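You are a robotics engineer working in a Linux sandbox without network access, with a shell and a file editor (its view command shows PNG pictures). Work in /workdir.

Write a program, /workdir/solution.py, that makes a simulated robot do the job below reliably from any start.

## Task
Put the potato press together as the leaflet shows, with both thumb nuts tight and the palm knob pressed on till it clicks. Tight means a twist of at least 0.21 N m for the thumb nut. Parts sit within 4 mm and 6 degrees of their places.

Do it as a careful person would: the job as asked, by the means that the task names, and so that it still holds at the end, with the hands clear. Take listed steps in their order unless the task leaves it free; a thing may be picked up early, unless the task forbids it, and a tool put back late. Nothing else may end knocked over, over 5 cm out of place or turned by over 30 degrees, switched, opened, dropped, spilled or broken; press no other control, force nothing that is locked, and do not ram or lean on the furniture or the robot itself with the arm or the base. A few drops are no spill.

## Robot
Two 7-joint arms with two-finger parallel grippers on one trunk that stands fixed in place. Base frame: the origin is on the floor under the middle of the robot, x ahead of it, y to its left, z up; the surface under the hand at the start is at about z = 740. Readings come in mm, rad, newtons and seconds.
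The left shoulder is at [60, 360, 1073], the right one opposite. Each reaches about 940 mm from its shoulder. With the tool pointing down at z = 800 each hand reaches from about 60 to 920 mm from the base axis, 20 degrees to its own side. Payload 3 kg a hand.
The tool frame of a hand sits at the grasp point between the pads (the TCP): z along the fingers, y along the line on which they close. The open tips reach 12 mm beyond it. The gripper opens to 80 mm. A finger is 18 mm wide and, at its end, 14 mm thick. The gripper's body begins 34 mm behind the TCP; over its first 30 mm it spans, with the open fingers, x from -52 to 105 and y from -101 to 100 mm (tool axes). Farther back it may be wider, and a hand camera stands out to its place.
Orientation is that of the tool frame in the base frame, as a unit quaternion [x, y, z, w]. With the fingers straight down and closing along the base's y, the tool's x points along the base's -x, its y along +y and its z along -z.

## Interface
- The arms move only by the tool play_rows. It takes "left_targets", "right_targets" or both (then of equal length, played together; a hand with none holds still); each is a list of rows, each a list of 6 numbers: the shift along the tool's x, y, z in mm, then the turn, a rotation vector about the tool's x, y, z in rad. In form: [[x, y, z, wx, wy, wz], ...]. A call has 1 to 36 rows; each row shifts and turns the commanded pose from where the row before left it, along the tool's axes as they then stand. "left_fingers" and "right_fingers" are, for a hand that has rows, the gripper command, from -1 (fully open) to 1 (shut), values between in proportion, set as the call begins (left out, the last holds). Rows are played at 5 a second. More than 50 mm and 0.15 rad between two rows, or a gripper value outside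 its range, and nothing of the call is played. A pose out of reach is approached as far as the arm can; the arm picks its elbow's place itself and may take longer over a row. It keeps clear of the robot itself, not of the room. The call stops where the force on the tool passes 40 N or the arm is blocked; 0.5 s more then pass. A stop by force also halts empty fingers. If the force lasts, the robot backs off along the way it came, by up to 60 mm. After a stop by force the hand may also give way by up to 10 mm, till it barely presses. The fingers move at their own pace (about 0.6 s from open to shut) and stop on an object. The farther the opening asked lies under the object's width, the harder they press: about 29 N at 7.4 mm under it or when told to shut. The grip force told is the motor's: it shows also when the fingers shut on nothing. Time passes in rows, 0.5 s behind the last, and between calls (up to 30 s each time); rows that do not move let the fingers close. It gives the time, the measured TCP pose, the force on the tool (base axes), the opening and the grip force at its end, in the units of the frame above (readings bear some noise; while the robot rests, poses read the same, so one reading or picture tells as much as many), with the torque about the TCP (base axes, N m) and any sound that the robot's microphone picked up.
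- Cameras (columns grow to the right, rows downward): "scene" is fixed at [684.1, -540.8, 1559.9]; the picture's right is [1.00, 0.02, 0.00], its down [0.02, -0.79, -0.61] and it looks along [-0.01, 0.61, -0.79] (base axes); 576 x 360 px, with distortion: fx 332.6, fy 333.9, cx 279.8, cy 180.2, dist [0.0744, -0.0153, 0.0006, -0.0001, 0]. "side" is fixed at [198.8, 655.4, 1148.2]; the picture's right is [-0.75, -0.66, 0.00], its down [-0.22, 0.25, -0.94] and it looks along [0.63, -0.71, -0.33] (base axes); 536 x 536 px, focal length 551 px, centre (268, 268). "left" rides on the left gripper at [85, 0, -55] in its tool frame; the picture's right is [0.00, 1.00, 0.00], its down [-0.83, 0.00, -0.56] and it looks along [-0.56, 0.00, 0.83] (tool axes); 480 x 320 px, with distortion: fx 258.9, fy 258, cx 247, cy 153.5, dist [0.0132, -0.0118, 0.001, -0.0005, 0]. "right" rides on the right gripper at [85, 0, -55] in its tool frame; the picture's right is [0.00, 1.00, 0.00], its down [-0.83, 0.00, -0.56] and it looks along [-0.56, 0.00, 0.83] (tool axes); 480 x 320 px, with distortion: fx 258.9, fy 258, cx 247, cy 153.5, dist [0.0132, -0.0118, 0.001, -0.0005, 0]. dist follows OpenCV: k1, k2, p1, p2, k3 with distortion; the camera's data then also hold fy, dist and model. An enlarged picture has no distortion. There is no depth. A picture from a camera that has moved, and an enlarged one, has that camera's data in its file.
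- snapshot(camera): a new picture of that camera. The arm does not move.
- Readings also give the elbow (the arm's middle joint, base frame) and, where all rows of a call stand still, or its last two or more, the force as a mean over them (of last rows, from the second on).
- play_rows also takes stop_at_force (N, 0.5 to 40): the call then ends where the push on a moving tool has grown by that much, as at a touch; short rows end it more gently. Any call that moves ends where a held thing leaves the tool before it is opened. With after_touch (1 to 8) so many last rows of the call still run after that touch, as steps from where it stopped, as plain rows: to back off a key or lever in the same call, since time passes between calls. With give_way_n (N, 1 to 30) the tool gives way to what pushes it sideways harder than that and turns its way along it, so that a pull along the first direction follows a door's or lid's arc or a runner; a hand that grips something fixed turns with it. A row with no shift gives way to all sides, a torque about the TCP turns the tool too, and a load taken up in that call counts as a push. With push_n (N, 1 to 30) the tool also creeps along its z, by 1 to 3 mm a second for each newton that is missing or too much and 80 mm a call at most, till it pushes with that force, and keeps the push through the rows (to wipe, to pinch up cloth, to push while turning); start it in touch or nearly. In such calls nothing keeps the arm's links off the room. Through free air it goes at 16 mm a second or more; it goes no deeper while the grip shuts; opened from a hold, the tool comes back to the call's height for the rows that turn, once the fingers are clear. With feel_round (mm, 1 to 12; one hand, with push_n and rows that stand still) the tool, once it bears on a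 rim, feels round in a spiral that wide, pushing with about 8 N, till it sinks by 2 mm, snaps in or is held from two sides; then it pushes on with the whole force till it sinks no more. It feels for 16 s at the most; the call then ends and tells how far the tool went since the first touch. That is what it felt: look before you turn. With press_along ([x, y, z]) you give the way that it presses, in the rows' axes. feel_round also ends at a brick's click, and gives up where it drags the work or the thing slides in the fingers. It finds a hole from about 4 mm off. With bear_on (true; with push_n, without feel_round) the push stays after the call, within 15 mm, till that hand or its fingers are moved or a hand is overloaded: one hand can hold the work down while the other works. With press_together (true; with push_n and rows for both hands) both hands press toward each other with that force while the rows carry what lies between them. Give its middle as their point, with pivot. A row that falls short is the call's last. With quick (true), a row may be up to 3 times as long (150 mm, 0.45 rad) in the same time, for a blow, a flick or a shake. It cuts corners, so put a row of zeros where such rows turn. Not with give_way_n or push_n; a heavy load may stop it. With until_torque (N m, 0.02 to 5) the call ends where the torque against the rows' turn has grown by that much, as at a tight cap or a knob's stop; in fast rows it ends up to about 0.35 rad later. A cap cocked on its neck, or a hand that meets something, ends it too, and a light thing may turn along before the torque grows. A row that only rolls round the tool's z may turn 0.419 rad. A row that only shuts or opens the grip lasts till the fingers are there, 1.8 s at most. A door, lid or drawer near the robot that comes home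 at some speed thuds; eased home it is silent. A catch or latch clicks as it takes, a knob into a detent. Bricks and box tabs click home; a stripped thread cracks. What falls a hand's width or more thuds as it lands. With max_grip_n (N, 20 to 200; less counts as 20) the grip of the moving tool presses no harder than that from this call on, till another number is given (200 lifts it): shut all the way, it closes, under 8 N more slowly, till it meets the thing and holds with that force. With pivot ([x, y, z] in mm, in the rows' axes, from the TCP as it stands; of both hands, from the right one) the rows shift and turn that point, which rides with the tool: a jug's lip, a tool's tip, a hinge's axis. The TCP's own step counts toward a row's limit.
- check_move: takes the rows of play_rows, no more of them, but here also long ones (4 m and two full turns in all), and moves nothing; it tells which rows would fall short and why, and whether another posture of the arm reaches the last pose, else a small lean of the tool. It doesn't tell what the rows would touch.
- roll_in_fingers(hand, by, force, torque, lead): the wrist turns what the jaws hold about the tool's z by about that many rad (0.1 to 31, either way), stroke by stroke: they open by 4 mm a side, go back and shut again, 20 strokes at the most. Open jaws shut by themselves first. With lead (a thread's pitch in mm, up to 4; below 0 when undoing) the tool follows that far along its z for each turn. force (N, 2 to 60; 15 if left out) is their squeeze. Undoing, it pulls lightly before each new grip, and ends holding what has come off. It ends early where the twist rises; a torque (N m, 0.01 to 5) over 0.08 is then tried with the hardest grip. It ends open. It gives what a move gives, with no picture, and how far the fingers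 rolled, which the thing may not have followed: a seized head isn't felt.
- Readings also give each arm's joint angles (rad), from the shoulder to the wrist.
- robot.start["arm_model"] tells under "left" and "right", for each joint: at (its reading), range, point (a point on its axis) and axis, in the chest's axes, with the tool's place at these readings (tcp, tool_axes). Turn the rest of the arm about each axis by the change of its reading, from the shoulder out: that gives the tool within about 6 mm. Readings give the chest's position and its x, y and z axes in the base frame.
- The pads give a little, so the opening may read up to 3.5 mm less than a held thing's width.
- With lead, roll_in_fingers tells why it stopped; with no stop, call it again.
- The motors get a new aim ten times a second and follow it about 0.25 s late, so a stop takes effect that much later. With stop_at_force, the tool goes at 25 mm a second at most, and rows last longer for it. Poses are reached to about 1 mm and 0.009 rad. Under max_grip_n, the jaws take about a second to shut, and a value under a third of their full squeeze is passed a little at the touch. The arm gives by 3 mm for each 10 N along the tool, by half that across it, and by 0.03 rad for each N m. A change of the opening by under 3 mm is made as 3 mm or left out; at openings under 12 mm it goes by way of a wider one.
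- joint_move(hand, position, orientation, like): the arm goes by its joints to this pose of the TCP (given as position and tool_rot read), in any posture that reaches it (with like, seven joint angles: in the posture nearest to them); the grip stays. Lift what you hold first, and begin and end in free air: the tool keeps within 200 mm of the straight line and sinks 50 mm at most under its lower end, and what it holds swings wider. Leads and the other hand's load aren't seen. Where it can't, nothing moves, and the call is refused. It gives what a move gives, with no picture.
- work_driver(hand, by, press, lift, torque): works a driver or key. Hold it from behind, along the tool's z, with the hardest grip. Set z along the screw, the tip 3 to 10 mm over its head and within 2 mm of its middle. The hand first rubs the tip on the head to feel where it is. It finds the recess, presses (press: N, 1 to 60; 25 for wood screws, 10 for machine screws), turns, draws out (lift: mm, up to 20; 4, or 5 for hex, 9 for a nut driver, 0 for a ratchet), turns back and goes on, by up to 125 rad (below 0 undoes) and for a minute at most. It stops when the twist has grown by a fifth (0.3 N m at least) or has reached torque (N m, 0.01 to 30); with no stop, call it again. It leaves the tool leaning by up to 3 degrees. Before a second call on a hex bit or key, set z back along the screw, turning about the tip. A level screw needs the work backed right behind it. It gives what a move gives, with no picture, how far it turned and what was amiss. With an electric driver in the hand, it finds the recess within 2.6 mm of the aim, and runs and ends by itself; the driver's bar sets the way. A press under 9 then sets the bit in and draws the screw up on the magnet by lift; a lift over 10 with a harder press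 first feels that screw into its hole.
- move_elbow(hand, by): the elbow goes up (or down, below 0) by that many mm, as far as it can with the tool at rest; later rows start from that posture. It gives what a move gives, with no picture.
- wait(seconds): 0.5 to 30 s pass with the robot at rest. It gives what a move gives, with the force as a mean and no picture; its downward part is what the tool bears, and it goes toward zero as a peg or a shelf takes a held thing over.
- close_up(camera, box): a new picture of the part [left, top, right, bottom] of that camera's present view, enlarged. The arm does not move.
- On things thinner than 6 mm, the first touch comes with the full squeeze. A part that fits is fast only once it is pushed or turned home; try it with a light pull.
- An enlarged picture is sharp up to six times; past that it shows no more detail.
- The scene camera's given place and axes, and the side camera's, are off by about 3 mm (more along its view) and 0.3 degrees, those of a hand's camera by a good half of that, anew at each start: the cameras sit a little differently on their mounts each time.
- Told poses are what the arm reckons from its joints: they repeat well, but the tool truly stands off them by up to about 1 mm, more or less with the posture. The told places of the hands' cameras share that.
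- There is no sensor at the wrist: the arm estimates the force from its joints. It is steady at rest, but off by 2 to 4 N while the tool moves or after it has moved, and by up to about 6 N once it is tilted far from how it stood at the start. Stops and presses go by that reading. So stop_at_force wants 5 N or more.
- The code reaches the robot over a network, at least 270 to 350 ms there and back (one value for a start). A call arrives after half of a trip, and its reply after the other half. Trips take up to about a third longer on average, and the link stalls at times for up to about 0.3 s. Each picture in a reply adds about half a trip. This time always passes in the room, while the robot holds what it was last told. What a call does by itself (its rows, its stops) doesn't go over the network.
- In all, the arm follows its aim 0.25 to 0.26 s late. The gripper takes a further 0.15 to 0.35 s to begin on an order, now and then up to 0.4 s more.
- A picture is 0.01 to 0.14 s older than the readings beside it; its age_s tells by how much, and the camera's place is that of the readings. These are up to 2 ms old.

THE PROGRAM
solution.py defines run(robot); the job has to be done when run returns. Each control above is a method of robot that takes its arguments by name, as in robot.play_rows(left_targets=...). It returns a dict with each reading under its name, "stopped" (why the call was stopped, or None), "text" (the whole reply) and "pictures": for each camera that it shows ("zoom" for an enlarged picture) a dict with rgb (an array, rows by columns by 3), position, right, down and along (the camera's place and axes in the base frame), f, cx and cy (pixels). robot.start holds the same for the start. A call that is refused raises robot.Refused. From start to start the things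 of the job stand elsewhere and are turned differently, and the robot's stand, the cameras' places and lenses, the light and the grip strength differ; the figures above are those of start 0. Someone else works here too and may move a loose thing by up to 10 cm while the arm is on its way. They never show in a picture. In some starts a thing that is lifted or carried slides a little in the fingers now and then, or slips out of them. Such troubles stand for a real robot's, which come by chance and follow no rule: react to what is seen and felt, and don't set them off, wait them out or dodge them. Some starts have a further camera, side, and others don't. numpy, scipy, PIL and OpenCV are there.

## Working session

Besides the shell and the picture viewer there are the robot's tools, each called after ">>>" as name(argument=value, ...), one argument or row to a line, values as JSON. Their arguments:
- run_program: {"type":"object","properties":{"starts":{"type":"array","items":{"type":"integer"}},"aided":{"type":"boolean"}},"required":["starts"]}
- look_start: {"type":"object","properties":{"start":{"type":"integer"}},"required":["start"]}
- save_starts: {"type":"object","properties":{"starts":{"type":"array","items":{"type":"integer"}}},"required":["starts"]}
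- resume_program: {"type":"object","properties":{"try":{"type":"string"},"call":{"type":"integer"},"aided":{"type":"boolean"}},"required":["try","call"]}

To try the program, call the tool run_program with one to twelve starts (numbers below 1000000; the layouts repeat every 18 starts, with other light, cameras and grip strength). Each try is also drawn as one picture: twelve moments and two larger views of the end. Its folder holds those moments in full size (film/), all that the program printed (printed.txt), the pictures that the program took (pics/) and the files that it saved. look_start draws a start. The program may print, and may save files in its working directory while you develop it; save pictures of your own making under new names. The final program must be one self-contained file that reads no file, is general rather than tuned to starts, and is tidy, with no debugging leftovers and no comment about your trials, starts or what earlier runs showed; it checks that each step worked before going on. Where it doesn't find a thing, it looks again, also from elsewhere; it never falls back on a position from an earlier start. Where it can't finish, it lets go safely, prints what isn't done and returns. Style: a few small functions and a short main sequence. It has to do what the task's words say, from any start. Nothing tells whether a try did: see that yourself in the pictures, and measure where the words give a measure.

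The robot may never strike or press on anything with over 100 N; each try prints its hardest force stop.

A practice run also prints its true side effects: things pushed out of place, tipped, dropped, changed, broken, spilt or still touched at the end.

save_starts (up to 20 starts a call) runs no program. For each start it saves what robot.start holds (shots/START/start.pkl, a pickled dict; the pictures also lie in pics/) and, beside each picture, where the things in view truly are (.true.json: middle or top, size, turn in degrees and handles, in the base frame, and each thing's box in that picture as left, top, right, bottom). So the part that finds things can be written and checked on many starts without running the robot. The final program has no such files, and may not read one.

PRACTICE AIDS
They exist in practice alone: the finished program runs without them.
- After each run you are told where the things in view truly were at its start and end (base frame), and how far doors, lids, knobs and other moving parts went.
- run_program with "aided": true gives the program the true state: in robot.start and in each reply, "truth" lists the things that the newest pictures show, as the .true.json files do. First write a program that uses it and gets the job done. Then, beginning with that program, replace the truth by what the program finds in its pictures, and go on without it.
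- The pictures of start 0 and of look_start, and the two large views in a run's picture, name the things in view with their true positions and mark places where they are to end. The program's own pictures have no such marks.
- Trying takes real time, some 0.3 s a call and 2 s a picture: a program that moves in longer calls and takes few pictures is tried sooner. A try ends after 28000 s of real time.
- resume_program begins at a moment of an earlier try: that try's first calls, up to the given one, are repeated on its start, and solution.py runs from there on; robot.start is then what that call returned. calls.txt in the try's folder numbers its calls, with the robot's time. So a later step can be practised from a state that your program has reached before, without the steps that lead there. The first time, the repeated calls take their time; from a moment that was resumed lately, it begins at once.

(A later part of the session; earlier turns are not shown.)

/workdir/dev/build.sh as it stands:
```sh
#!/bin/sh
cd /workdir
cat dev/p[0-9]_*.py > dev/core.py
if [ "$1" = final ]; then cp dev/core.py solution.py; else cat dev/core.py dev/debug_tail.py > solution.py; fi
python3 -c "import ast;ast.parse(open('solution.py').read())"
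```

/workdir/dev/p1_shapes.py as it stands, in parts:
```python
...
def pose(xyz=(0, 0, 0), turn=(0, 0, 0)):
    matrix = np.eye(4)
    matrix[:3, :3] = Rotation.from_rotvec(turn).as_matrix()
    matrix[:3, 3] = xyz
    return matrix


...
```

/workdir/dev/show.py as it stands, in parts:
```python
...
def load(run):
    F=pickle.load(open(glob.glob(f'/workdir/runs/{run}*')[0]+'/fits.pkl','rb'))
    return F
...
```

```bash
cd /workdir; cat dev/p4_job.py; cat dev/debug_tail.py; cat dev/last.sh; cat dev/show.py
```

```text
# ---------------------------------------------------------------- the job

ON_TABLE = (5, 5, 0.5, 1e-4, 1e-4, 0.1)
SAFE = TABLE + 225
TILTS = (0, 10, -10, 20, -20, 30, -30, 42, -42)


@dataclass(frozen=True)
class Step:
    """Where a part goes on the base: x along it, then heights of the part's foot."""
    shape: Shape
    x: float
    seat: float
    entry: float
    let_go: tuple
    tilts: tuple = TILTS[:7]


STEPS = (*(Step(SLEEVE, x, 15.3, 170, (45, 55, 70, 85, 105), TILTS) for x in POSTS),
         Step(CUP, 0, 12, 16, (12,)),
         Step(CRADLE, 0, 57, 170, (57,)),
         Step(DISC, 0, 61, 74, (71,)),
         Step(TUBE, 0, 63, 69, (63,)),
         Step(PLUNGER, 0, 63, 123, (63,)),
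         Step(BRIDGE, 0, 146, 178, (146,)),
         *(Step(NUT, x, 158, 170, (166,), (0,)) for x in POSTS),
         Step(RING, 0, 158, 178, (158,)),
         Step(KNOB, 0, 166, 178, (168,), TILTS[:5]))


def holds(shape, tilts):
    """Ways to hold a part: the tool's pose in the part's frame, and a cost for the tilt."""
    for tilt, turn in product(tilts, shape.grip_turns):
        height = shape.grip + 8.5 + (0 if shape is DISC else min(abs(tilt) / 7, 3))
        yield up(height) @ spin(turn) @ lean(180 + tilt) @ up(-3.5), abs(tilt) / 8


def gap(shape):
    return min(80, shape.width + 18)


def best_spin(arm, shape, at, hold, points, rise=90, fingers=True):
    """The easiest way to have the part at this pose: its cost and the part's spin."""
    options = [(np.inf, None)]
    for turn in shape.spins:
        tool = at @ turn @ hold
        strain = max(arm.strain(tool), arm.strain(up(rise) @ tool))
        if strain < min(cost for cost, _ in options):
            room = clearance(tool, gap(shape), points, fingers)
            if room > 3:
                options.append((strain + 40 / room, turn))
    return min(options, key=lambda option: option[0])


class Job:
    def __init__(self, robot):
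        self.robot = robot
        self.arms = [Arm(robot, "left"), Arm(robot, "right")]
        self.things = []
        self.base = None

    def others(self, *leave_out):
        return [t for t in self.things if t not in leave_out]

    def obstacles(self, thing):
        return np.concatenate([apply(t.pose, skin(t.shape)) for t in self.others(thing)
                               if not (thing.shape is DISC and t.shape is REST)])

    def take_turn(self, arm):
        for other in self.arms:
            if other is not arm and norm(other.aim[:3, 3] - other.home[:3, 3]) > 20:
                other.travel(other.home, SAFE)

    def set_base(self, at):
        self.base.pose = at
        for thing in self.things:
            if thing.seat is not None:
                thing.pose = at @ thing.seat

    def calibrate(self, arm):
        self.take_turn(arm)
        base, views = self.base, []
        out = base.pose[:2, 3] - arm.shoulder[:2]
        facing = pose(base.pose[:3, 3], (0, 0, np.arctan2(out[1], out[0])))
        for back, height, turn in ((60, 225, -80), (60, 225, 0), (60, 225, 80), (130, 310, 0)):
            arm.travel(facing @ pose((-back, 0, height)) @ spin(turn) @ DOWN, SAFE, rest=3, opening=80)
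            views.append(arm.look())
        at = search(BASE, base.pose, views, x=span(6, 1.5), y=span(6, 1.5), turns=span(3, 1.5))
        at, lens = fit(BASE, at, views, (5, 5, 0.01, 1e-4, 1e-4, 0.1), lens=True, reaches=(10, 8, 6, 4, 3, 2, 2, 1.5))
        arm.lens = arm.lens @ lens
        print('lens', arm.side, lens[:3, 3].round(2), (turn_of(lens) * 1e3).round(1), at[:3, 3].round(2), heading(at).round(2))
        self.set_base(at)

    def plan(self, thing, start, goals, tilts, rise, fingers):
        """The cheapest (cost, arm, hold, start pose, goal pose) that takes a thing to one of the goals."""
        shape, points, plans = thing.shape, self.obstacles(thing), [(np.inf,)]
        for arm, (hold, cost) in product(self.arms, holds(shape, tilts)):
            there, first = best_spin(arm, shape, start, hold, points)
            for goal, extra in goals if there < np.inf else ():
                here, last = best_spin(arm, shape, goal, hold, points, rise, fingers)
                if here < np.inf:
                    plans.append((cost + there + here + extra, arm, hold, start @ first, goal @ last))
                    break
        return min(plans, key=lambda plan: plan[0])

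    def plan_step(self, thing, start, step):
        goals = [(self.base.pose @ pose((step.x, 0, z)), (z - step.let_go[0]) / 6) for z in step.let_go]
        return self.plan(thing, start, goals, step.tilts, 195 - step.let_go[-1], False)

    def free_spots(self, thing):
        """Places on the table between the arms, the roomiest first."""
        points = self.obstacles(thing)[:, :2]
        tree, spots = cKDTree(points), []
        for x, y, turn in product(range(540, 701, 20), range(-160, 161, 20), (0,) if thing.shape.round else (90,)):
            spot = pose((x, y, TABLE)) @ spin(turn)
            room = tree.query(apply(spot, skin(thing.shape))[:, :2])[0].min()
            if room > 12:
                spots.append((min(room, 60) - abs(y) / 8, spot))
        return [spot for _, spot in sorted(spots, key=lambda s: -s[0])]

    def bring_nearer(self, thing, step):
        for spot in self.free_spots(thing)[:25]:
            if self.plan_step(thing, spot, step)[0] < np.inf:
                plan = self.plan(thing, thing.pose, [(spot, 0)], TILTS, 90, True)
                if plan[0] < np.inf:
                    break
        else:
            raise Setback(f"no hand can take the {thing.shape.name}")
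        _, arm, hold, start, goal = plan
        print('   relay', spot[:3, 3])
        hold = self.pick(thing, arm, hold, start)
        arm.travel(up(25) @ goal @ hold, self.carry_height(thing, hold), rest=2)
        hold = self.in_hand(arm, thing, hold)
        arm.move(up(-2) @ goal @ hold, stop_at_force=6)
        thing.pose = goal
        arm.fingers(gap(thing.shape))
        arm.go(up(90) @ arm.aim)

    def carry_height(self, thing, hold):
        return TABLE + 200 + hold[2, 3]

    def pick(self, thing, arm, hold, start):
        shape = thing.shape
        tool = start @ hold
        print('   pick', arm.side, tool[:3, 3].round(1), heading(tool).round(), 'tilt', np.degrees(np.arcsin(hold[2, 0])).round())
        self.take_turn(arm)
        arm.travel(up(90) @ tool, SAFE, opening=80, rest=2)
        view = arm.look(apply(start, skin(shape)))
        others = self.others(thing)
        at = search(shape, start, [view], others, span(6, 0.5), span(6, 0.5), turns=(0,) if shape.round else span(3, 1))
        at = fit(shape, at, [view], ON_TABLE, others)[0]
        print('   seen', (at[:3, 3] - thing.pose[:3, 3]).round(2), support(shape, at, [view], others).round(2))
        at[2, 3] = start[2, 3]
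        thing.pose = at
        arm.go(up(22) @ at @ hold, opening=gap(shape))
        arm.go(at @ hold, stop_at_force=8)
        arm.fingers(0)
        grip = inv(arm.tool) @ at
        print('   grip', arm.opening, arm.read('finger_force'), grip[:3, 3].round(1))
        grip[1, 3] = 0
        return inv(grip)

    def in_hand(self, arm, thing, hold):
        shape = thing.shape
        view = arm.look(apply(arm.tool @ inv(hold), skin(shape)))
        at = view.tool @ inv(hold)
        at = search(shape, at, [view], (), span(3, 0.4), span(1.2, 0.4), span(3, 0.4))
        at = fit(shape, at, [view], (2, 1, 2, 0.01, 0.02, 0.05 if not shape.round else 1e-4))[0]
        moved = inv(view.tool @ inv(hold)) @ at
        print('   held', moved[:3, 3].round(2), np.degrees(turn_of(moved)).round(1), support(shape, at, [view]).round(2), arm.opening)
        return inv(at) @ view.tool

    def find_base(self, arm, thing, hold, points):
        base = self.base
        thing.pose = arm.tool @ inv(hold)
        views = [arm.look(), arm.look(apply(base.pose, points))]
        others = self.others(base)
        at = search(BASE, base.pose, views[:1], others, span(3, 1), span(3, 1), turns=span(2, 1))
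        at = fit(BASE, at, views, (3, 3, 0.5, 0.002, 0.002, 0.05), others)[0]
        print('   base', at[:3, 3].round(2), heading(at).round(2), slope(at).round(2), support(BASE, at, views, others).round(2))
        self.set_base(at)

    def place(self, thing, step):
        shape, x = thing.shape, step.x
        plan = self.plan_step(thing, thing.pose, step)
        if plan[0] == np.inf:
            self.bring_nearer(thing, step)
            plan = self.plan_step(thing, thing.pose, step)
        _, arm, hold, start, goal = plan
        goal = inv(self.base.pose) @ goal
        hold = self.pick(thing, arm, hold, start)

        def tool_at(z):
            return self.base.pose @ up(z - goal[2, 3]) @ goal @ hold
        print('   to', tool_at(goal[2, 3])[:3, 3].round(), heading(tool_at(0)).round(), goal[2, 3].round())
        arm.travel(tool_at(max(step.entry + 15, 190 - hold[2, 3] if not x else 0)), self.carry_height(thing, hold), rest=2)
        hold = self.in_hand(arm, thing, hold)
        self.find_base(arm, thing, hold, [(x + i, j, z) for i in (-8, 8) for j in (-8, 8) for z in (135, 172)] if x else
                       [(i, 0, z) for i in (-75, 75) for z in (15, 170)])
        arm.hover(tool_at(step.entry + 4))
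        arm.move(tool_at(goal[2, 3] - 1.5), stop_at_force=7)
        print('   down', apply(inv(self.base.pose), (arm.tool @ inv(hold))[:3, 3]).round(1), arm.reply['stopped'], arm.read('wrist_force'), extra(arm.reply))
        if shape is NUT:
            for _ in range(6):
                arm.reply = self.robot.roll_in_fingers(hand=arm.side, by=25, force=15, torque=0.3, lead=1.25)
                print('   roll', arm.read('position'), arm.read('ft_torque'), arm.opening, extra(arm.reply))
                if arm.reply['stopped']:
                    break
            arm.aim = arm.tool
        if shape is KNOB:
            arm.play([[0.0] * 6] * 15, push_n=28, press_along=(-arm.tool[2, :3]).tolist())
            print('   push', arm.read('position'), arm.read('wrist_force'), extra(arm.reply))
            arm.aim = arm.tool
        arm.fingers(min(80, shape.width + 10))
        print('   let go', extra(arm.reply))
        thing.seat = pose((x, 0, step.seat))
        self.set_base(self.base.pose)
        arm.go(up(max(40, SAFE - arm.aim[2, 3])) @ arm.aim, rest=2)
        arm.fingers(80)
        view = arm.look(apply(thing.pose, skin(shape)))
        at = search(shape, thing.pose, [view], self.others(thing), span(2, 0.5), span(2, 0.5), span(8, 0.5))
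        at = fit(shape, at, [view], (1, 1, 3, 0.03, 0.03, 0.03), self.others(thing))[0]
        print('   check', apply(inv(self.base.pose), at[:3, 3]).round(1), slope(at).round(1), support(shape, at, [view], self.others(thing)).round(2))


def extra(reply):
    return {k: v for k, v in reply.items() if v and k not in ('text', 'truth', 'pictures') and not k.startswith(('chest', 'left_', 'right_', 'left j', 'right j'))}


def run(robot):
    job = Job(robot)
    shapes = {s.name: s for s in (BASE, SLEEVE, CUP, CRADLE, DISC, REST, TUBE, PLUNGER, BRIDGE, NUT, RING, KNOB)}
    for t in robot.start['truth']:
        if t['name'] in shapes:
            job.things.append(Thing(shapes[t['name']], pose((*t['centre'][:2], t['foot_top_z'][0])) @ spin(t['yaw'])))
    job.base = next(t for t in job.things if t.shape is BASE)
    for arm in job.arms[::-1]:
        job.calibrate(arm)
    for step in STEPS:
        print(step.shape.name, step.x)
        thing = next(t for t in job.things if t.shape is step.shape and t.seat is None)
        job.place(thing, step)
        print('   truth', [(t['name'], t['centre'], t['foot_top_z'], t['tilt']) for t in robot.snapshot(camera='side')['truth'] if t['name'] in (step.shape.name, 'press base')])


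# ---- development only
import pickle as _pickle, traceback as _tb
_LOG = []
_fit0, _run0 = fit, run
def fit(shape, at, views, spread, others=(), **kw):
    before = [v.camera for v in views]
    out = _fit0(shape, at, views, spread, others, **kw)
    if not globals().get('_QUIET'):
        _LOG.append(dict(shape=shape.name, start=at, at=out[0], spread=spread, others=[(t.shape.name, t.pose) for t in others],
                     views=[(v.picture, v.camera, v.tool, v.opening) for v in views], before=before))
    return out
def run(robot):
    try:
        _run0(robot)
    except Exception:
        _tb.print_exc()
    _pickle.dump(_LOG, open('fits.pkl', 'wb'))
    print(' ' * 3000)
#!/bin/sh
# print the log of the newest run (or of the run given)
d=${1:-$(ls -d /workdir/runs/* | tail -1)}
cut -c1-${W:-330} $d/printed.txt | grep -v '^ *$'
import sys,pickle,glob; sys.path.insert(0,'/workdir/dev')
import core; from core import *; from sheet import sheet
SH={s.name:s for s in vars(core).values() if isinstance(s,Shape)}
def load(run):
    F=pickle.load(open(glob.glob(f'/workdir/runs/{run}*')[0]+'/fits.pkl','rb'))
    return F
def views(f): return [View(*v) for v in f['views']]
def others(f): return [Thing(SH[n],p) for n,p in f['others']]
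def draw(v,shape,at,oth=(),gain=None,col=(0,255,0)):
    im=cv2.resize(v.picture['rgb'],None,fx=2,fy=2,interpolation=cv2.INTER_CUBIC)
    im=np.clip(im*(gain or min(2,215/np.percentile(im,97))),0,255).astype(np.uint8)
    if shape is not None:
        for u in v.trace(shape,at,oth)[1]: cv2.circle(im,(int(round(u[0]*2+.5)),int(round(u[1]*2+.5))),2,col,-1)
    return im
if __name__=='__main__':
    F=load(sys.argv[1])
    if len(sys.argv)==2: print(' '.join(f"{i}:{f['shape'].split()[-1]}" for i,f in enumerate(F)))
    else:
        out=[]
        for a in sys.argv[2:]:
            i,_,j=a.partition('.'); f=F[int(i)]; v=views(f)[int(j or -1)]
            out.append((a+' '+f['shape'],draw(v,SH[f['shape']],f['at'],others(f))))
        sheet(out,'/workdir/pics/a.png',4 if len(out)>6 else 3 if len(out)>4 else 2,1 if len(out)>6 else 1.2)
```

```bash
cd /workdir; dev/last.sh; ls runs/008_start2 runs/008_start2/film; head -50 runs/008_start2/calls.txt; ls start0/pics shots/0 shots/0/pics
```

```text
lens right [-0.83  0.08 -1.31] [ 1.2 -2.4 -3.3] [763.82 -66.9  740.  ] -92.9
lens left [-0.52  0.14  0.32] [ 1.1  1.4 -1.1] [763.2  -66.28 740.  ] -92.95
spacer sleeve -70
   pick left [554.5 169.3 785.4] -35.0 tilt -10.0
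   seen [-0.85 -0.41 -0.08] [0.84]
   grip 21.2 26.8 [ 7.4 -0.4 45. ]
   to [766.   4. 891.] -43.0 105.0
   held [ 0.39 -0.47  0.02] [-0.2  0.7  0. ] [0.77] 21.2
   base [762.87 -66.24 740.01] -92.94 0.04 [0.71]
   down [-69.7   0.4 103.2] None [1.8, -1.7, 0.2] {'time': 78.6}
   let go {'time': 80.7}
   check [-69.4   0.9  14.8] 0.2 [0.9]
   truth [('press base', [764.0, -66.0, 825.0], [740.0, 910.0], 0), ('spacer sleeve', [768.0, 3.0, 777.0], [756.0, 798.0], 0), ('spacer sleeve', [590.0, 337.0, 761.0], [740.0, 782.0], 0)]
spacer sleeve 70
   pick left [588.3 337.5 786.5] -18.0 tilt -30.0
   seen [-0.63 -0.39 -0.51] [0.83]
   grip 20.9 27.1 [22.3 -0.2 40.4]
   to [ 759. -135.  891.] -43.0 105.0
   held [ 0.99 -0.33 -0.06] [-0.1  0.3  0. ] [0.78] 20.9
   base [762.37 -66.03 739.99] -92.69 0.05 [0.57]
   down [ 70.5   0.4 103.1] None [2.5, -0.3, 1.1] {'time': 110.0}
   let go {'time': 112.1}
   check [68.  -2.   7.3] 0.0 [0.]
   truth [('press base', [764.0, -66.0, 825.0], [740.0, 910.0], 0), ('spacer sleeve', [768.0, 3.0, 777.0], [756.0, 798.0], 0), ('spacer sleeve', [760.0, -136.0, 777.0], [756.0, 798.0], 0)]
mash cup 0
   relay [540. 120. 740.]
   pick left [704. 145. 776.] -67.0 tilt -0.0
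   seen [-0.6  -0.62 -0.5 ] [0.86]
   grip 59.3 26.9 [-0.6  0.3 36. ]
   held [-0.22 -0.31 -0.89] [-0.   0.1  0. ] [0.57] 59.3
   pick right [540. 120. 776.] 70.0 tilt -0.0
   seen [ 0.74 -0.84 -0.45] [0.81]
   grip 59.6 27.1 [ 0.6 -1.2 36.5]
   to [763. -66. 788.] 58.0 12.0
   held [ 0.36 -0.84 -0.62] [ 0.2  0.3 -0. ] [0.56] 59.6
   base [763.77 -67.05 740.2 ] -92.89 0.1 [0.7]
   down [ 0.3 -0.1 10.9] None [1.2, 1.4, -1.9] {'time': 172.0}
   let go {'time': 174.0}
   check [ 0.2 -0.3  9.8] 0.2 [0.95]
   truth [('press base', [764.0, -66.0, 825.0], [740.0, 910.0], 0), ('mash cup', [764.0, -66.0, 769.0], [750.0, 788.0], 0)]
hopper cradle 0
   pick right [643.   -5.  753.5] -44.0 tilt -0.0
   seen [-0.69 -0.97 -0.59] [0.8]
   grip 73.4 26.4 [ 0.1  0.3 13.4]
   to [764. -67. 811.] 127.0 57.0
   held [ 0.47 -0.67 -0.38] [-0.1 -0.2  0.6] [0.72] 73.4
   base [763.95 -66.87 740.24] -92.83 0.03 [0.74]
   down [-0.5  1.  57.5] stopped in row 5 (right hand): the force on the tool changed by as much as was asked; the commanded pose now lies on the row's line, as far along as the tool got [0.7, 2.1, -2.0] {'stopped': "stopped in row 5 (right hand): the force on the tool changed by as much as was asked; the commanded pose now lies
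   let go {'time': 217.6}
   check [ 0.  -0.1 56.7] 0.4 [0.72]
   truth [('press base', [764.0, -66.0, 825.0], [740.0, 910.0], 0), ('hopper cradle', [764.0, -67.0, 804.0], [798.0, 810.0], 0)]
ricing disc 0
   pick left [635.5 274.3 769.4] -29.0 tilt -10.0
   seen [-0.07 -0.62 -0.27] [0.8]
   grip 57.8 27.0 [1.4 0.3 9.6]
   to [764. -67. 821.] -63.0 71.0
   held [-1.37 -0.3   0.84] [ 0. -0.  0.] [0.41] 57.7
   base [763.13 -66.36 739.95] -92.95 0.05 [0.61]
   down [ 0.1  0.1 74.6] stopped in row 2 (left hand): the force on the tool changed by as much as was asked; the commanded pose now lies on the row's line, as far along as the tool got [0.4, 0.5, 0.8] {'stopped': "stopped in row 2 (left hand): the force on the tool changed by as much as was asked; the commanded pose now lies on
   let go {'time': 255.9}
   check [-2. -2. 53.] 0.0 [0.]
   truth [('press base', [764.0, -66.0, 825.0], [740.0, 910.0], 0), ('ricing disc', [764.0, -67.0, 802.0], [801.0, 803.0], 0)]
hopper tube 0
   pick left [773.9 275.5 798.6] -25.0 tilt -20.0
   seen [-0.48 -0.55 -0.2 ] [0.65]
   grip 58.9 27.2 [19.1 -0.2 54.9]
   to [763. -65. 861.] -73.0 63.0
   held [ 0.63 -0.31  0.11] [-0.2 -0.2 -0. ] [0.72] 58.9
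   base [763.24 -66.36 739.88] -93.01 0.09 [0.6]
   down [ 0.3  0.1 63.8] None [0.1, -0.3, 5.2] {'time': 286.7}
   let go {'time': 289.0}
   check [-0.4  0.1 63.7] 0.1 [0.76]
   truth [('press base', [764.0, -66.0, 825.0], [740.0, 910.0], 0), ('hopper tube', [764.0, -66.0, 833.0], [803.0, 863.0], 0)]
press plunger 0
   pick left [863.9 259.5 838.6] -25.0 tilt -20.0
   seen [ 0.33 -1.34  0.27] [0.48]
   grip 11.4 27.1 [32.7 -0.3 92.9]
   to [762. -65. 901.] -53.0 63.0
   held [-1.04 -0.22  2.16] [ 0.1 -0.6  0. ] [0.71] 11.4
   base [763.21 -66.33 739.96] -92.96 0.08 [0.58]
   down [  0.2   0.6 120.4] stopped in row 1 (left hand): the force on the tool changed by as much as was asked; the commanded pose now lies on the row's line, as far along as the tool got [0.9, -1.8, 0.5] {'stopped': "stopped in row 1 (left hand): the force on the tool changed by as much as was asked; the commanded pose now lie
   let go {'time': 317.2}
   check [ 1.1  0.9 70.2] 0.3 [0.21]
   truth [('press base', [764.0, -66.0, 825.0], [740.0, 910.0], 0), ('press plunger', [764.0, -66.0, 915.0], [857.0, 973.0], 0)]
bridge bar 0
   pick right [555.  -97.  753.5] 88.0 tilt -0.0
   seen [ 0.05 -0.39  0.06] [0.97]
   grip 27.8 27.3 [-0.2 -0.2 13.3]
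   to [763. -66. 899.] 87.0 146.0
   held [ 0.56 -0.91 -0.18] [ 0.  -0.  -0.2] [0.82] 27.8
   base [757.25 -63.6  739.97] -93.52 0.09 [0.9]
   down [  0.    0.3 177.3] stopped in row 1 (right hand): the force on the tool changed by as much as was asked; the commanded pose now lies on the row's line, as far along as the tool got [0.2, 1.4, -3.4] {'stopped': "stopped in row 1 (right hand): the force on the tool changed by as much as was asked; the commanded pose now l
   let go {'time': 355.3}
   check [ -2.   -2.8 145.8] 1.0 [0.09]
   truth [('press base', [764.0, -66.0, 825.0], [740.0, 910.0], 0), ('bridge bar', [615.0, -65.0, 746.0], [740.0, 752.0], 0)]
thumb nut -70
   pick right [ 620. -318.  755.] 25.0 tilt -0.0
   seen [-0.32 -0.76  0.2 ] [0.65]
   grip 29.4 27.0 [-0.8 -0.8 15.6]
   to [761.   6. 921.] 46.0 166.0
   held [ 3.32 -0.95 -1.66] [-0.1  0.1  0. ] [0.71] 29.4
   base [763.77 -66.8  739.89] -93.11 0.11 [0.68]
   down [-69.8   0.  168.2] None [-1.3, 0.3, 3.7] {'time': 385.5}
   roll [767.4, 4.1, 918.0] [-0.11, 0.36, 0.18] 45.6 {'time': 450.9, 'fingers rolled': 17.802, 'strokes': 7}
   roll [768.5, 4.1, 915.4] [-0.27, 0.15, 0.15] 45.6 {'time': 514.1, 'fingers rolled': 15.708, 'strokes': 6}
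   roll [767.3, 3.8, 915.3] [-0.2, 0.15, 0.09] 45.6 {'stopped': 'the twist at the wrist rose to the torque asked for', 'time': 578.0, 'fingers rolled': 10.821, 'strokes': 6}
   let go {'time': 580.0}
   check [-69.4  -0.7 158.3] 2.5 [0.75]
   truth [('press base', [764.0, -66.0, 825.0], [740.0, 910.0], 0), ('thumb nut', [767.0, 4.0, 905.0], [898.0, 913.0], 0), ('thumb nut', [702.0, -214.0, 747.0], [740.0, 755.0], 0)]
thumb nut 70
   pick right [ 702. -214.  755.] 35.0 tilt -0.0
   seen [ 0.05 -0.59  0.05] [0.66]
   grip 28.8 26.9 [ 0.5  0.2 15.3]
   to [ 760. -136.  921.] 37.0 166.0
   held [ 2.68 -0.95 -1.56] [-0.1  0.4  0. ] [0.74] 28.8
   base [763.85 -66.54 739.98] -92.81 0.08 [0.74]
   down [ 69.4   1.1 167.3] None [2.9, 1.9, 0.5] {'time': 606.3}
   roll [760.4, -135.4, 918.9] [0.14, 0.27, 0.11] 44.8 {'time': 670.5, 'fingers rolled': 17.977, 'strokes': 7}
   roll [760.3, -136.2, 915.6] [-0.23, 0.18, 0.09] 44.8 {'time': 732.4, 'fingers rolled': 15.708, 'strokes': 6}
   roll [760.1, -135.8, 915.5] [-0.09, 0.2, 0.01] 44.8 {'stopped': 'the twist at the wrist rose to the torque asked for', 'time': 776.4, 'fingers rolled': 4.102, 'strokes': 5}
   let go {'time': 778.4}
   check [ 68.6  -2.3 155. ] 0.3 [0.71]
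   truth [('press base', [764.0, -66.0, 825.0], [740.0, 910.0], 0), ('thumb nut', [767.0, 4.0, 905.0], [898.0, 913.0], 0), ('thumb nut', [760.0, -136.0, 905.0], [898.0, 913.0], 0)]
buffer ring 0
   pick right [ 633.  -225.   753.5] 19.0 tilt -0.0
   seen [-0.27 -0.65 -0.01] [0.75]
   grip 18.7 27.3 [-0.2 -0.4 13.3]
   to [764. -67. 911.] 47.0 158.0
   held [ 2.86 -0.22 -1.98] [ 0.   0.2 -0. ] [0.35] 18.7
   base [763.47 -66.67 740.01] -92.95 0.07 [0.84]
   down [ -0.2  -0.2 156.6] None [0.5, 0.6, -0.6] {'time': 806.5}
   let go {'time': 808.3, 'heard': 'thud'}
   check [ -0.9   2.4 150.3] 0.2 [-0.08]
   truth [('press base', [764.0, -66.0, 825.0], [740.0, 910.0], 0), ('buffer ring', [761.0, -68.0, 808.0], [803.0, 812.0], 0)]
palm knob 0
   pick right [ 733. -304.  759.] 26.0 tilt -0.0
   seen [-1.31 -2.42 -0.08] [0.46]
   grip 41.0 26.8 [-0.2  0.2 19. ]
   to [764. -67. 927.] 47.0 168.0
   held [ 2.34 -1.   -2.12] [-0.1  0.  -0. ] [0.54] 41.0
   base [763.5  -66.7  739.95] -92.98 0.06 [0.86]
   down [ 8.000e-01 -1.000e-01  1.657e+02] None [-0.2, 1.1, -1.7] {'time': 834.5}
   push [760.5, -68.2, 847.0] [0.5, 1.1, -1.7] {'time': 838.3}
   let go {'time': 840.4}
   check [ -2.   -1.8 174.6] 0.8 [0.18]
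   truth [('press base', [764.0, -66.0, 825.0], [740.0, 910.0], 0), ('palm knob', [762.0, -66.0, 824.0], [812.0, 836.0], 0)]
runs/008_start2:
calls.txt
film
film.png
fits.pkl
pics
printed.txt
solution.py

runs/008_start2/film:
00_0s.png
01_23s.png
02_51s.png
03_79s.png
04_103s.png
05_134s.png
06_172s.png
07_229s.png
08_287s.png
09_380s.png
10_670s.png
11_846s.png
1 2.7 s play_rows
2 6.8 s play_rows
3 7.1 s snapshot
4 12.1 s play_rows
5 12.5 s snapshot
6 17.6 s play_rows
7 17.9 s snapshot
8 23.3 s play_rows
9 23.7 s snapshot
10 27.9 s play_rows
11 34.0 s play_rows
12 34.4 s snapshot
13 39.4 s play_rows
14 39.9 s snapshot
15 44.9 s play_rows
16 45.3 s snapshot
17 50.7 s play_rows
18 51.0 s snapshot
19 56.0 s play_rows
20 56.4 s close_up
21 58.2 s play_rows
22 60.2 s play_rows
23 62.4 s play_rows
24 67.0 s play_rows
25 67.5 s close_up
26 68.0 s snapshot
27 68.5 s close_up
28 70.3 s play_rows
29 71.8 s play_rows
30 73.3 s play_rows
31 74.8 s play_rows
32 78.6 s play_rows
33 80.7 s play_rows
34 82.6 s play_rows
35 84.8 s play_rows
36 85.2 s close_up
37 85.8 s snapshot
38 90.8 s play_rows
39 91.2 s close_up
40 93.0 s play_rows
41 94.9 s play_rows
42 97.0 s play_rows
43 103.0 s play_rows
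44 103.4 s close_up
45 104.0 s snapshot
46 104.5 s close_up
47 106.2 s play_rows
48 110.0 s play_rows
49 112.1 s play_rows
50 114.0 s play_rows
shots/0:
pics
start.pkl

shots/0/pics:
000_left.json
000_left.png
000_left.true.json
000_right.json
000_right.png
000_right.true.json
000_scene.json
000_scene.png
000_scene.true.json
000_side.json
000_side.png
000_side.true.json

start0/pics:
000_left.json
000_left.png
000_right.json
000_right.png
000_scene.json
000_scene.png
000_side.json
000_side.png
```

View /workdir/start0/pics/000_scene.png

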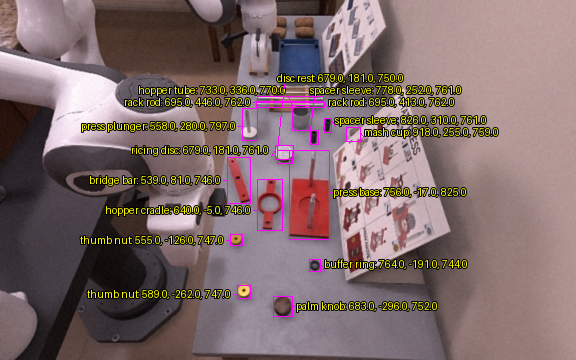

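```bash
cd /workdir; awk '$2>295 && $2<360' runs/008_start2/calls.txt; ls runs/00[2-6]*/pics | head -80; ls pics | head -100
```

```text
143 298.3 s play_rows
144 298.7 s close_up
145 301.1 s play_rows
146 303.0 s play_rows
147 305.3 s play_rows
148 310.6 s play_rows
149 310.9 s close_up
150 311.4 s snapshot
151 311.9 s close_up
152 313.6 s play_rows
153 315.3 s play_rows
154 317.2 s play_rows
155 318.8 s play_rows
156 321.2 s play_rows
157 321.6 s close_up
158 322.2 s snapshot
159 327.9 s play_rows
160 333.3 s play_rows
161 333.6 s close_up
162 335.5 s play_rows
163 337.4 s play_rows
164 339.7 s play_rows
165 343.9 s play_rows
166 344.2 s close_up
167 344.8 s snapshot
168 345.5 s close_up
169 347.2 s play_rows
170 348.7 s play_rows
171 350.2 s play_rows
172 351.6 s play_rows
173 353.3 s play_rows
174 355.3 s play_rows
175 357.1 s play_rows
176 359.1 s play_rows
177 359.4 s close_up
runs/002_start0/pics:
000_left.json
000_left.png
000_right.json
000_right.png
000_scene.json
000_scene.png
000_side.json
000_side.png
001_zoom.json
001_zoom.png
004_right.json
004_right.png
005_zoom.json
005_zoom.png
007_zoom.json
007_zoom.png
008_zoom.json
008_zoom.png
009_zoom.json
009_zoom.png

runs/003_start0/pics:
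000_left.json
000_left.png
000_right.json
000_right.png
000_scene.json
000_scene.png
000_side.json
000_side.png
003_left.json
003_left.png
004_zoom.json
004_zoom.png
007_left.json
007_left.png
008_zoom.json
008_zoom.png
010_left.json
010_left.png
011_zoom.json
011_zoom.png
014_left.json
014_left.png
015_zoom.json
015_zoom.png
018_left.json
018_left.png
019_zoom.json
019_zoom.png
021_left.json
021_left.png
022_zoom.json
022_zoom.png
025_left.json
025_left.png
026_zoom.json
026_zoom.png
028_left.json
028_left.png
029_zoom.json
029_zoom.png
032_left.json
032_left.png
033_zoom.json
033_zoom.png
035_left.json
035_left.png
036_zoom.json
036_zoom.png
040_right.json
040_right.png
041_zoom.json
041_zoom.png
044_right.json
044_right.png
045_zoom.json
045_zoom.png
047_right.json
a.png
all0.png
all1.png
b.png
leaf.png
```

View /workdir/pics/leaf.png

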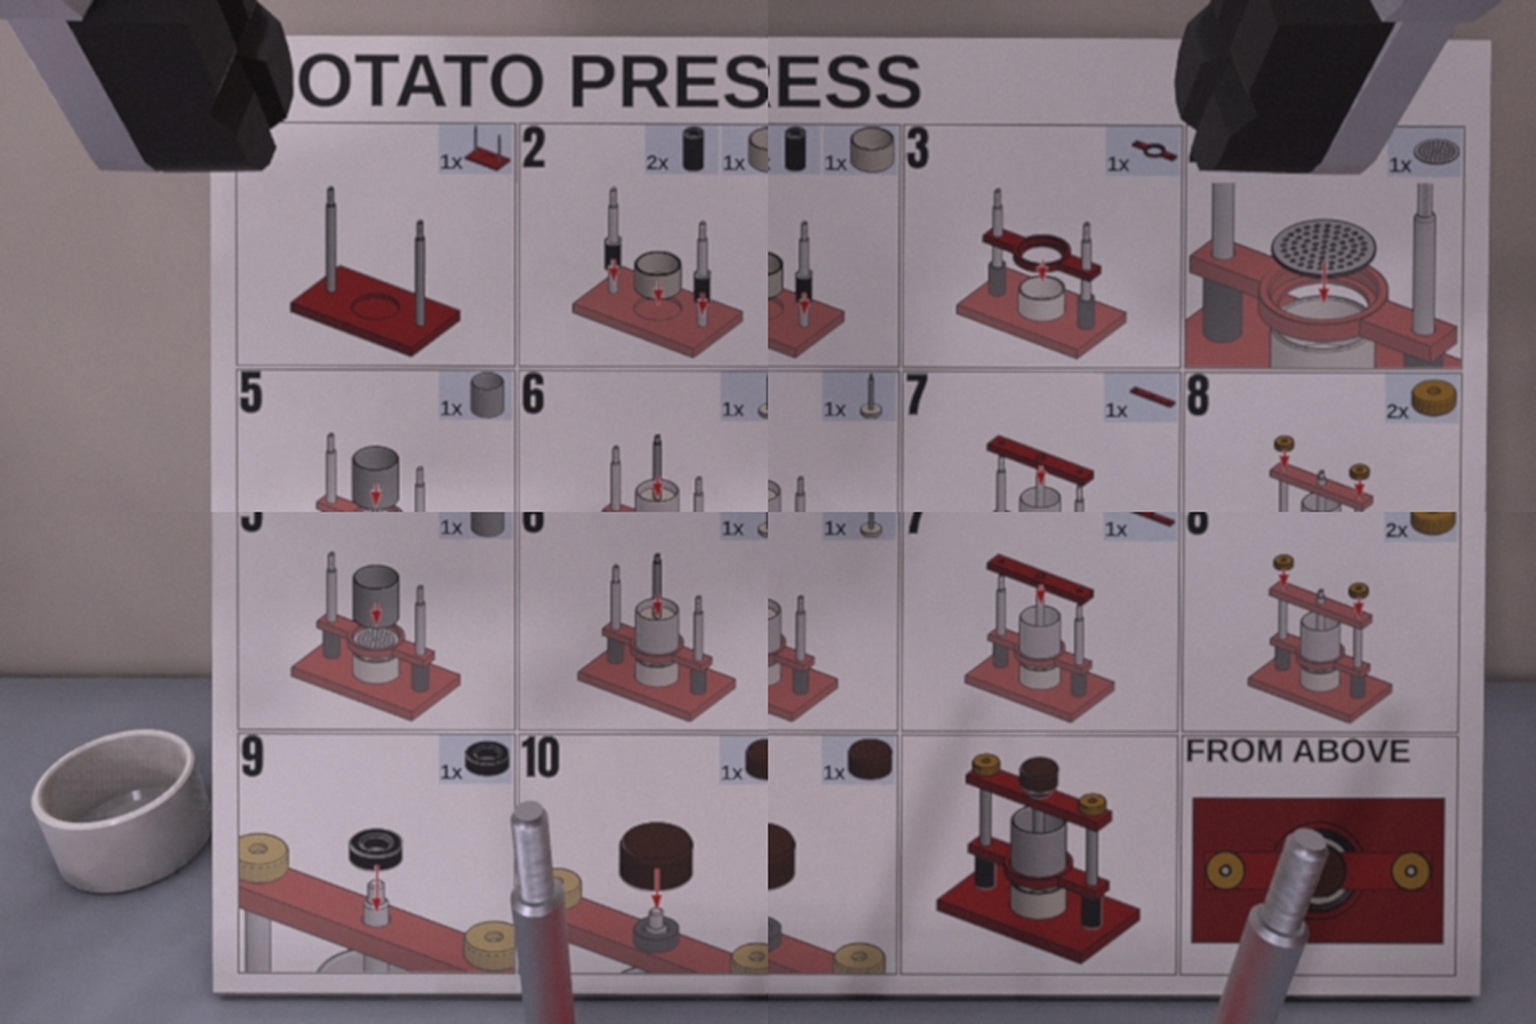

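```bash
cd /workdir; cat > dev/probe1.py <<'EOF'

def extra(reply):
    return {k: v for k, v in reply.items() if v and k not in ('text', 'truth', 'pictures') and not k.startswith(('chest', 'left_', 'right_', 'left j', 'right j'))}
def run(robot):
    r = robot.start
    print(list(r))
    def tool(r): return pose(r['left_position'], Rotation.from_quat(r['left_tool_rot']).as_rotvec())
    d = -tool(r)[2, :3]
    for i in range(30):
        r = robot.play_rows(left_targets=[[*(d*1.0).tolist(), 0, 0, 0]]*2 + [[0]*6]*3)
        print(r['left_position'], r['left_wrist_force'], r['left_ft_torque'], extra(r))
        if i % 5 == 0:
            print([(t['name'], t['centre'], t['foot_top_z'], t['tilt']) for t in robot.snapshot(camera='side')['truth'] if t['name'] in ('press plunger', 'hopper tube')])
        if r['stopped'] or r['left_wrist_force'][2] > 30: break
    robot.snapshot(camera='left')
    print(' ' * 3000)
EOF
cat dev/p1_shapes.py dev/probe1.py > solution.py
```

```text
(no output)
```

>>> resume_program(
  try="008_start2",
  call=153,
  aided=true,
)

```text
start 2: the program ran to its end; ended at 375 s after 37 calls; force stops 0; side effects: press plunger is still touched; picture: runs/009_start2/film.png
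truly, at the start (base frame, mm): press base middle [764.0, -66.0, 825.0], turned -93.0 degrees; mash cup middle [704.0, 145.0, 759.0], turned -137.0 degrees; spacer sleeve middle [555.0, 169.0, 761.0], turned 85.0 degrees; spacer sleeve middle [590.0, 337.0, 761.0], turned -8.0 degrees; hopper cradle middle [643.0, -5.0, 746.0], turned -84.0 degrees; ricing disc middle [636.0, 274.0, 761.0], turned -89.0 degrees; hopper tube middle [775.0, 275.0, 770.0], turned -105.0 degrees; press plunger middle [865.0, 259.0, 797.0], turned -65.0 degrees; bridge bar middle [555.0, -97.0, 746.0], turned -92.0 degrees; buffer ring middle [633.0, -225.0, 744.0], turned 39.0 degrees; thumb nut middle [620.0, -318.0, 747.0], turned -5.0 degrees; thumb nut middle [702.0, -214.0, 747.0], turned -65.0 degrees; palm knob middle [733.0, -304.0, 752.0], turned 96.0 degrees; disc rest middle [636.0, 274.0, 750.0], turned -89.0 degrees; rack rod middle [695.0, 413.0, 762.0], turned 0.0 degrees; rack rod middle [695.0, 446.0, 762.0], turned 0.0 degrees
truly, at the end (base frame, mm): press base middle [764.0, -66.0, 825.0], turned -93.0 degrees; mash cup middle [764.0, -66.0, 769.0], turned -134.0 degrees; spacer sleeve middle [768.0, 3.0, 777.0], turned 77.0 degrees; spacer sleeve middle [761.0, -136.0, 777.0], turned -32.0 degrees; hopper cradle middle [765.0, -67.0, 804.0], turned 87.0 degrees; hopper tube middle [765.0, -67.0, 833.0], turned -153.0 degrees; press plunger middle [766.0, -67.0, 869.0], turned -93.0 degrees; bridge bar middle [555.0, -97.0, 746.0], turned -92.0 degrees; buffer ring middle [633.0, -225.0, 744.0], turned 39.0 degrees; thumb nut middle [620.0, -318.0, 747.0], turned -5.0 degrees; thumb nut middle [702.0, -214.0, 747.0], turned -65.0 degrees; palm knob middle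 [733.0, -304.0, 752.0], turned 96.0 degrees; press leaflet middle [936.0, -20.0, 873.0], turned -90.0 degrees; disc rest middle [636.0, 274.0, 750.0], turned -89.0 degrees
```

```bash
cd /workdir; W=500 dev/last.sh
```

```text
['stopped', 'text', 'time', 'left_position', 'left_tool_rot', 'left_wrist_force', 'left_ft_torque', 'left_gripper_width', 'left_finger_force', 'left_joint angles', 'left_elbow', 'right_position', 'right_tool_rot', 'right_wrist_force', 'right_ft_torque', 'right_gripper_width', 'right_finger_force', 'right_joint angles', 'right_elbow', "left joints allow a turn about the tool's z of", 'chest position', 'chest axes', 'stopped in row 1 (left hand)', 'truth', 'pictures', 'arm_model']
[764.9, -66.7, 956.0] [0.6, -1.1, 1.2] [0.01, -0.06, 0.08] {'time': 317.2}
[('hopper tube', [764.0, -66.0, 834.0], [803.0, 864.0], 0), ('press plunger', [765.0, -66.0, 915.0], [857.0, 973.0], 0)]
[765.0, -66.7, 956.0] [0.3, -1.0, 4.6] [0.08, 0.02, 0.09] {'time': 319.5}
[765.1, -66.7, 955.9] [-0.1, -0.5, 7.2] [0.08, 0.06, 0.06] {'time': 321.4}
[765.0, -66.6, 955.9] [-0.2, -1.1, 10.1] [0.13, 0.06, 0.06] {'time': 323.3}
[765.3, -66.7, 955.6] [-0.9, -0.7, 11.8] [0.13, 0.08, 0.08] {'time': 325.2}
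[764.8, -67.1, 954.3] [-0.7, -0.6, 14.5] [0.05, -0.01, 0.04] {'time': 327.0}
[('hopper tube', [765.0, -66.0, 833.0], [803.0, 864.0], 0), ('press plunger', [765.0, -67.0, 913.0], [856.0, 971.0], 0)]
[765.1, -67.4, 952.8] [-0.9, -0.8, 14.2] [0.09, -0.11, 0.11] {'time': 329.4}
[764.9, -67.3, 951.3] [-1.6, -0.5, 13.0] [0.06, -0.14, 0.09] {'time': 331.2}
[765.1, -67.3, 948.8] [-1.2, -0.3, 11.9] [0.01, -0.17, 0.14] {'time': 333.1}
[764.9, -67.3, 947.6] [-1.5, -0.5, 12.7] [0.04, -0.24, 0.17] {'time': 334.9}
[765.3, -67.4, 945.3] [-0.2, -0.1, 13.1] [0.06, -0.1, 0.11] {'time': 336.7}
[('hopper tube', [765.0, -66.0, 833.0], [803.0, 864.0], 1), ('press plunger', [766.0, -67.0, 904.0], [847.0, 962.0], 0)]
[765.1, -67.4, 943.8] [0.2, -0.9, 14.0] [0.18, -0.04, 0.09] {'time': 339.1}
[764.9, -67.5, 942.4] [1.1, -0.6, 13.9] [0.17, 0.04, 0.07] {'time': 340.9}
[765.4, -67.4, 940.3] [0.0, -0.3, 14.4] [0.18, -0.04, 0.08] {'time': 342.8}
[765.3, -67.5, 938.3] [0.8, -1.0, 13.9] [0.24, -0.02, 0.1] {'time': 344.6}
[764.8, -67.5, 936.7] [0.7, -1.2, 13.6] [0.25, -0.04, 0.08] {'time': 346.5}
[('hopper tube', [765.0, -67.0, 833.0], [803.0, 864.0], 0), ('press plunger', [765.0, -67.0, 896.0], [838.0, 953.0], 0)]
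[765.3, -67.6, 934.2] [-0.5, -0.9, 13.4] [0.31, -0.11, 0.11] {'time': 348.9}
[765.2, -67.6, 932.8] [-0.6, -0.3, 13.7] [0.24, -0.23, 0.1] {'time': 350.7}
[765.2, -67.6, 931.1] [0.3, 0.2, 13.2] [0.21, -0.15, 0.03] {'time': 352.6}
[765.5, -67.8, 928.4] [-0.8, -0.3, 13.2] [0.21, -0.23, 0.07] {'time': 354.4}
[765.3, -67.8, 927.4] [-1.5, 0.4, 14.1] [0.18, -0.28, 0.1] {'time': 356.3}
[('hopper tube', [765.0, -67.0, 833.0], [803.0, 864.0], 0), ('press plunger', [765.0, -67.0, 886.0], [829.0, 944.0], 0)]
[765.4, -67.6, 925.1] [-0.7, -0.2, 14.8] [0.22, -0.14, 0.09] {'time': 358.6}
[765.3, -67.8, 922.8] [-0.8, -0.5, 13.8] [0.27, -0.21, 0.12] {'time': 360.5}
[765.2, -67.8, 921.1] [-0.4, 0.1, 14.1] [0.22, -0.13, 0.08] {'time': 362.3}
[765.4, -67.6, 918.8] [-0.5, -0.8, 14.2] [0.32, -0.13, 0.08] {'time': 364.2}
[765.1, -67.7, 917.7] [-0.4, -0.4, 13.5] [0.24, -0.13, 0.1] {'time': 366.1}
[('hopper tube', [765.0, -67.0, 833.0], [803.0, 864.0], 0), ('press plunger', [766.0, -67.0, 877.0], [819.0, 935.0], 0)]
[765.5, -67.8, 915.3] [-1.8, 0.0, 14.4] [0.23, -0.17, 0.15] {'time': 368.4}
[765.5, -67.9, 913.9] [-1.5, 0.7, 13.7] [0.12, -0.18, 0.11] {'time': 370.3}
[765.5, -68.0, 911.9] [-1.1, 1.8, 13.5] [0.0, -0.17, 0.07] {'time': 372.2}
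[765.5, -67.8, 909.6] [-2.1, 1.2, 12.9] [0.01, -0.24, 0.08] {'time': 374.1}
```

```bash
cd /workdir; dev/build.sh; python3 dev/show.py 008; cat dev/sheet.py; python3 -c "
import json;print(json.load(open('shots/2/pics/000_scene.true.json')))" | cut -c1-2500
```

```text
0:base 1:base 2:sleeve 3:sleeve 4:base 5:sleeve 6:sleeve 7:sleeve 8:base 9:sleeve 10:cup 11:cup 12:cup 13:cup 14:base 15:cup 16:cradle 17:cradle 18:base 19:cradle 20:disc 21:disc 22:base 23:disc 24:tube 25:tube 26:base 27:tube 28:plunger 29:plunger 30:base 31:plunger 32:bar 33:bar 34:base 35:bar 36:nut 37:nut 38:base 39:nut 40:nut 41:nut 42:base 43:nut 44:ring 45:ring 46:base 47:ring 48:knob 49:knob 50:base 51:knob
import sys,pickle,cv2,numpy as np
def sheet(items,out,cols=4,scale=1.0,bright=1.0):
    ims=[]
    for tag,im in items:
        im=np.clip(im.astype(np.float32)*bright,0,255).astype(np.uint8)
        im=cv2.resize(im,(int(480*scale),int(320*scale)),interpolation=cv2.INTER_CUBIC).copy()
        cv2.putText(im,tag,(3,14),0,0.45,(0,255,0),1); ims.append(im)
    while len(ims)%cols: ims.append(np.zeros_like(ims[0]))
    cv2.imwrite(out,np.vstack([np.hstack(ims[i:i+cols]) for i in range(0,len(ims),cols)])[...,::-1])
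{'time_s': 0.0, 'things': [{'name': 'press base', 'centre': [764.0, -66.0, 825.0], 'size': [190.0, 110.0, 170.0], 'yaw': -93.0, 'tilt': 0, 'foot_top_z': [740.0, 910.0], 'box': [320, 134, 402, 244]}, {'name': 'mash cup', 'centre': [704.0, 145.0, 759.0], 'size': [60.0, 60.0, 38.0], 'yaw': -137.0, 'tilt': 0, 'foot_top_z': [740.0, 778.0], 'box': [286, 154, 309, 179]}, {'name': 'spacer sleeve', 'centre': [555.0, 169.0, 761.0], 'size': [22.0, 22.0, 42.0], 'yaw': 85.0, 'tilt': 0, 'foot_top_z': [740.0, 782.0], 'box': [236, 164, 245, 182]}, {'name': 'spacer sleeve', 'centre': [590.0, 337.0, 761.0], 'size': [22.0, 22.0, 42.0], 'yaw': -8.0, 'tilt': 0, 'foot_top_z': [740.0, 782.0], 'box': [231, 133, 239, 149]}, {'name': 'hopper cradle', 'centre': [643.0, -5.0, 746.0], 'size': [168.0, 74.0, 12.0], 'yaw': -84.0, 'tilt': 0, 'foot_top_z': [740.0, 752.0], 'box': [278, 187, 324, 233]}, {'name': 'ricing disc', 'centre': [636.0, 274.0, 761.0], 'size': [59.0, 59.0, 2.0], 'yaw': -89.0, 'tilt': 0, 'foot_top_z': [760.0, 762.0], 'box': [246, 142, 267, 154]}, {'name': 'hopper tube', 'centre': [775.0, 275.0, 770.0], 'size': [60.0, 60.0, 60.0], 'yaw': -105.0, 'tilt': 0, 'foot_top_z': [740.0, 800.0], 'box': [291, 123, 312, 150]}, {'name': 'press plunger', 'centre': [865.0, 259.0, 797.0], 'size': [52.0, 52.0, 115.0], 'yaw': -65.0, 'tilt': 0, 'foot_top_z': [740.0, 855.0], 'box': [322, 107, 339, 146]}, {'name': 'bridge bar', 'centre': [555.0, -97.0, 746.0], 'size': [172.0, 28.0, 12.0], 'yaw': -92.0, 'tilt': 0, 'foot_top_z': [740.0, 752.0], 'box': [261, 215, 302, 276]}, {'name': 'buffer ring', 'centre': [633.0, -225.0, 744.0], 'size': [26.0, 26.0, 9.0], 'yaw': 39.0, 'tilt': 0, 'foot_top_z': [740.0, 749.0], 'box': [335, 269, 350, 282]}, {'name': 'thumb nut', 'centre': [620.0, -318.0, 747.0], 'size': [30.0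, 30.0, 15.0], 'yaw': -5.0, 'tilt': 0, 'foot_top_z': [740.0, 755.0], 'box': [354, 304, 372, 322]}, {'name': 'thumb nut', 'centre': [702.0, -214.0, 747.0], 'size': [30.0, 30.0, 15.0], 'yaw': -65.0, 'tilt': 0, 'foot_top_z': [740.0, 755.0], 'box': [363, 253, 378, 267]}, {'name': 'palm knob', 'centre': [733.0, -304.0, 752.0], 'size': [42.0, 42.0, 24.0], 'yaw': 96.0, 'tilt': 0, 'foot_top_z': [740.0, 764.0], 'box': [400, 275, 425, 301]}, {'name': 'disc rest', 'centre': [636.0, 274.0, 750.0], 'size': [50.0, 50.0, 20.0], 'yaw': -89.0, 'tilt': 0, 'foot_top_z': [740.0, 760.0], 'box': [249, 151, 265, 159]}, {'name': 'rack rod', 'centre': [695.0, 413.0, 762.0], 'size': [244.0, 14.0, 14.0], 'yaw': 0.0,
```

```bash
cd /workdir; python3 dev/show.py 008 36 37 44 45 48 49 12 13 20 21 28 29
```

```text
(no output)
```

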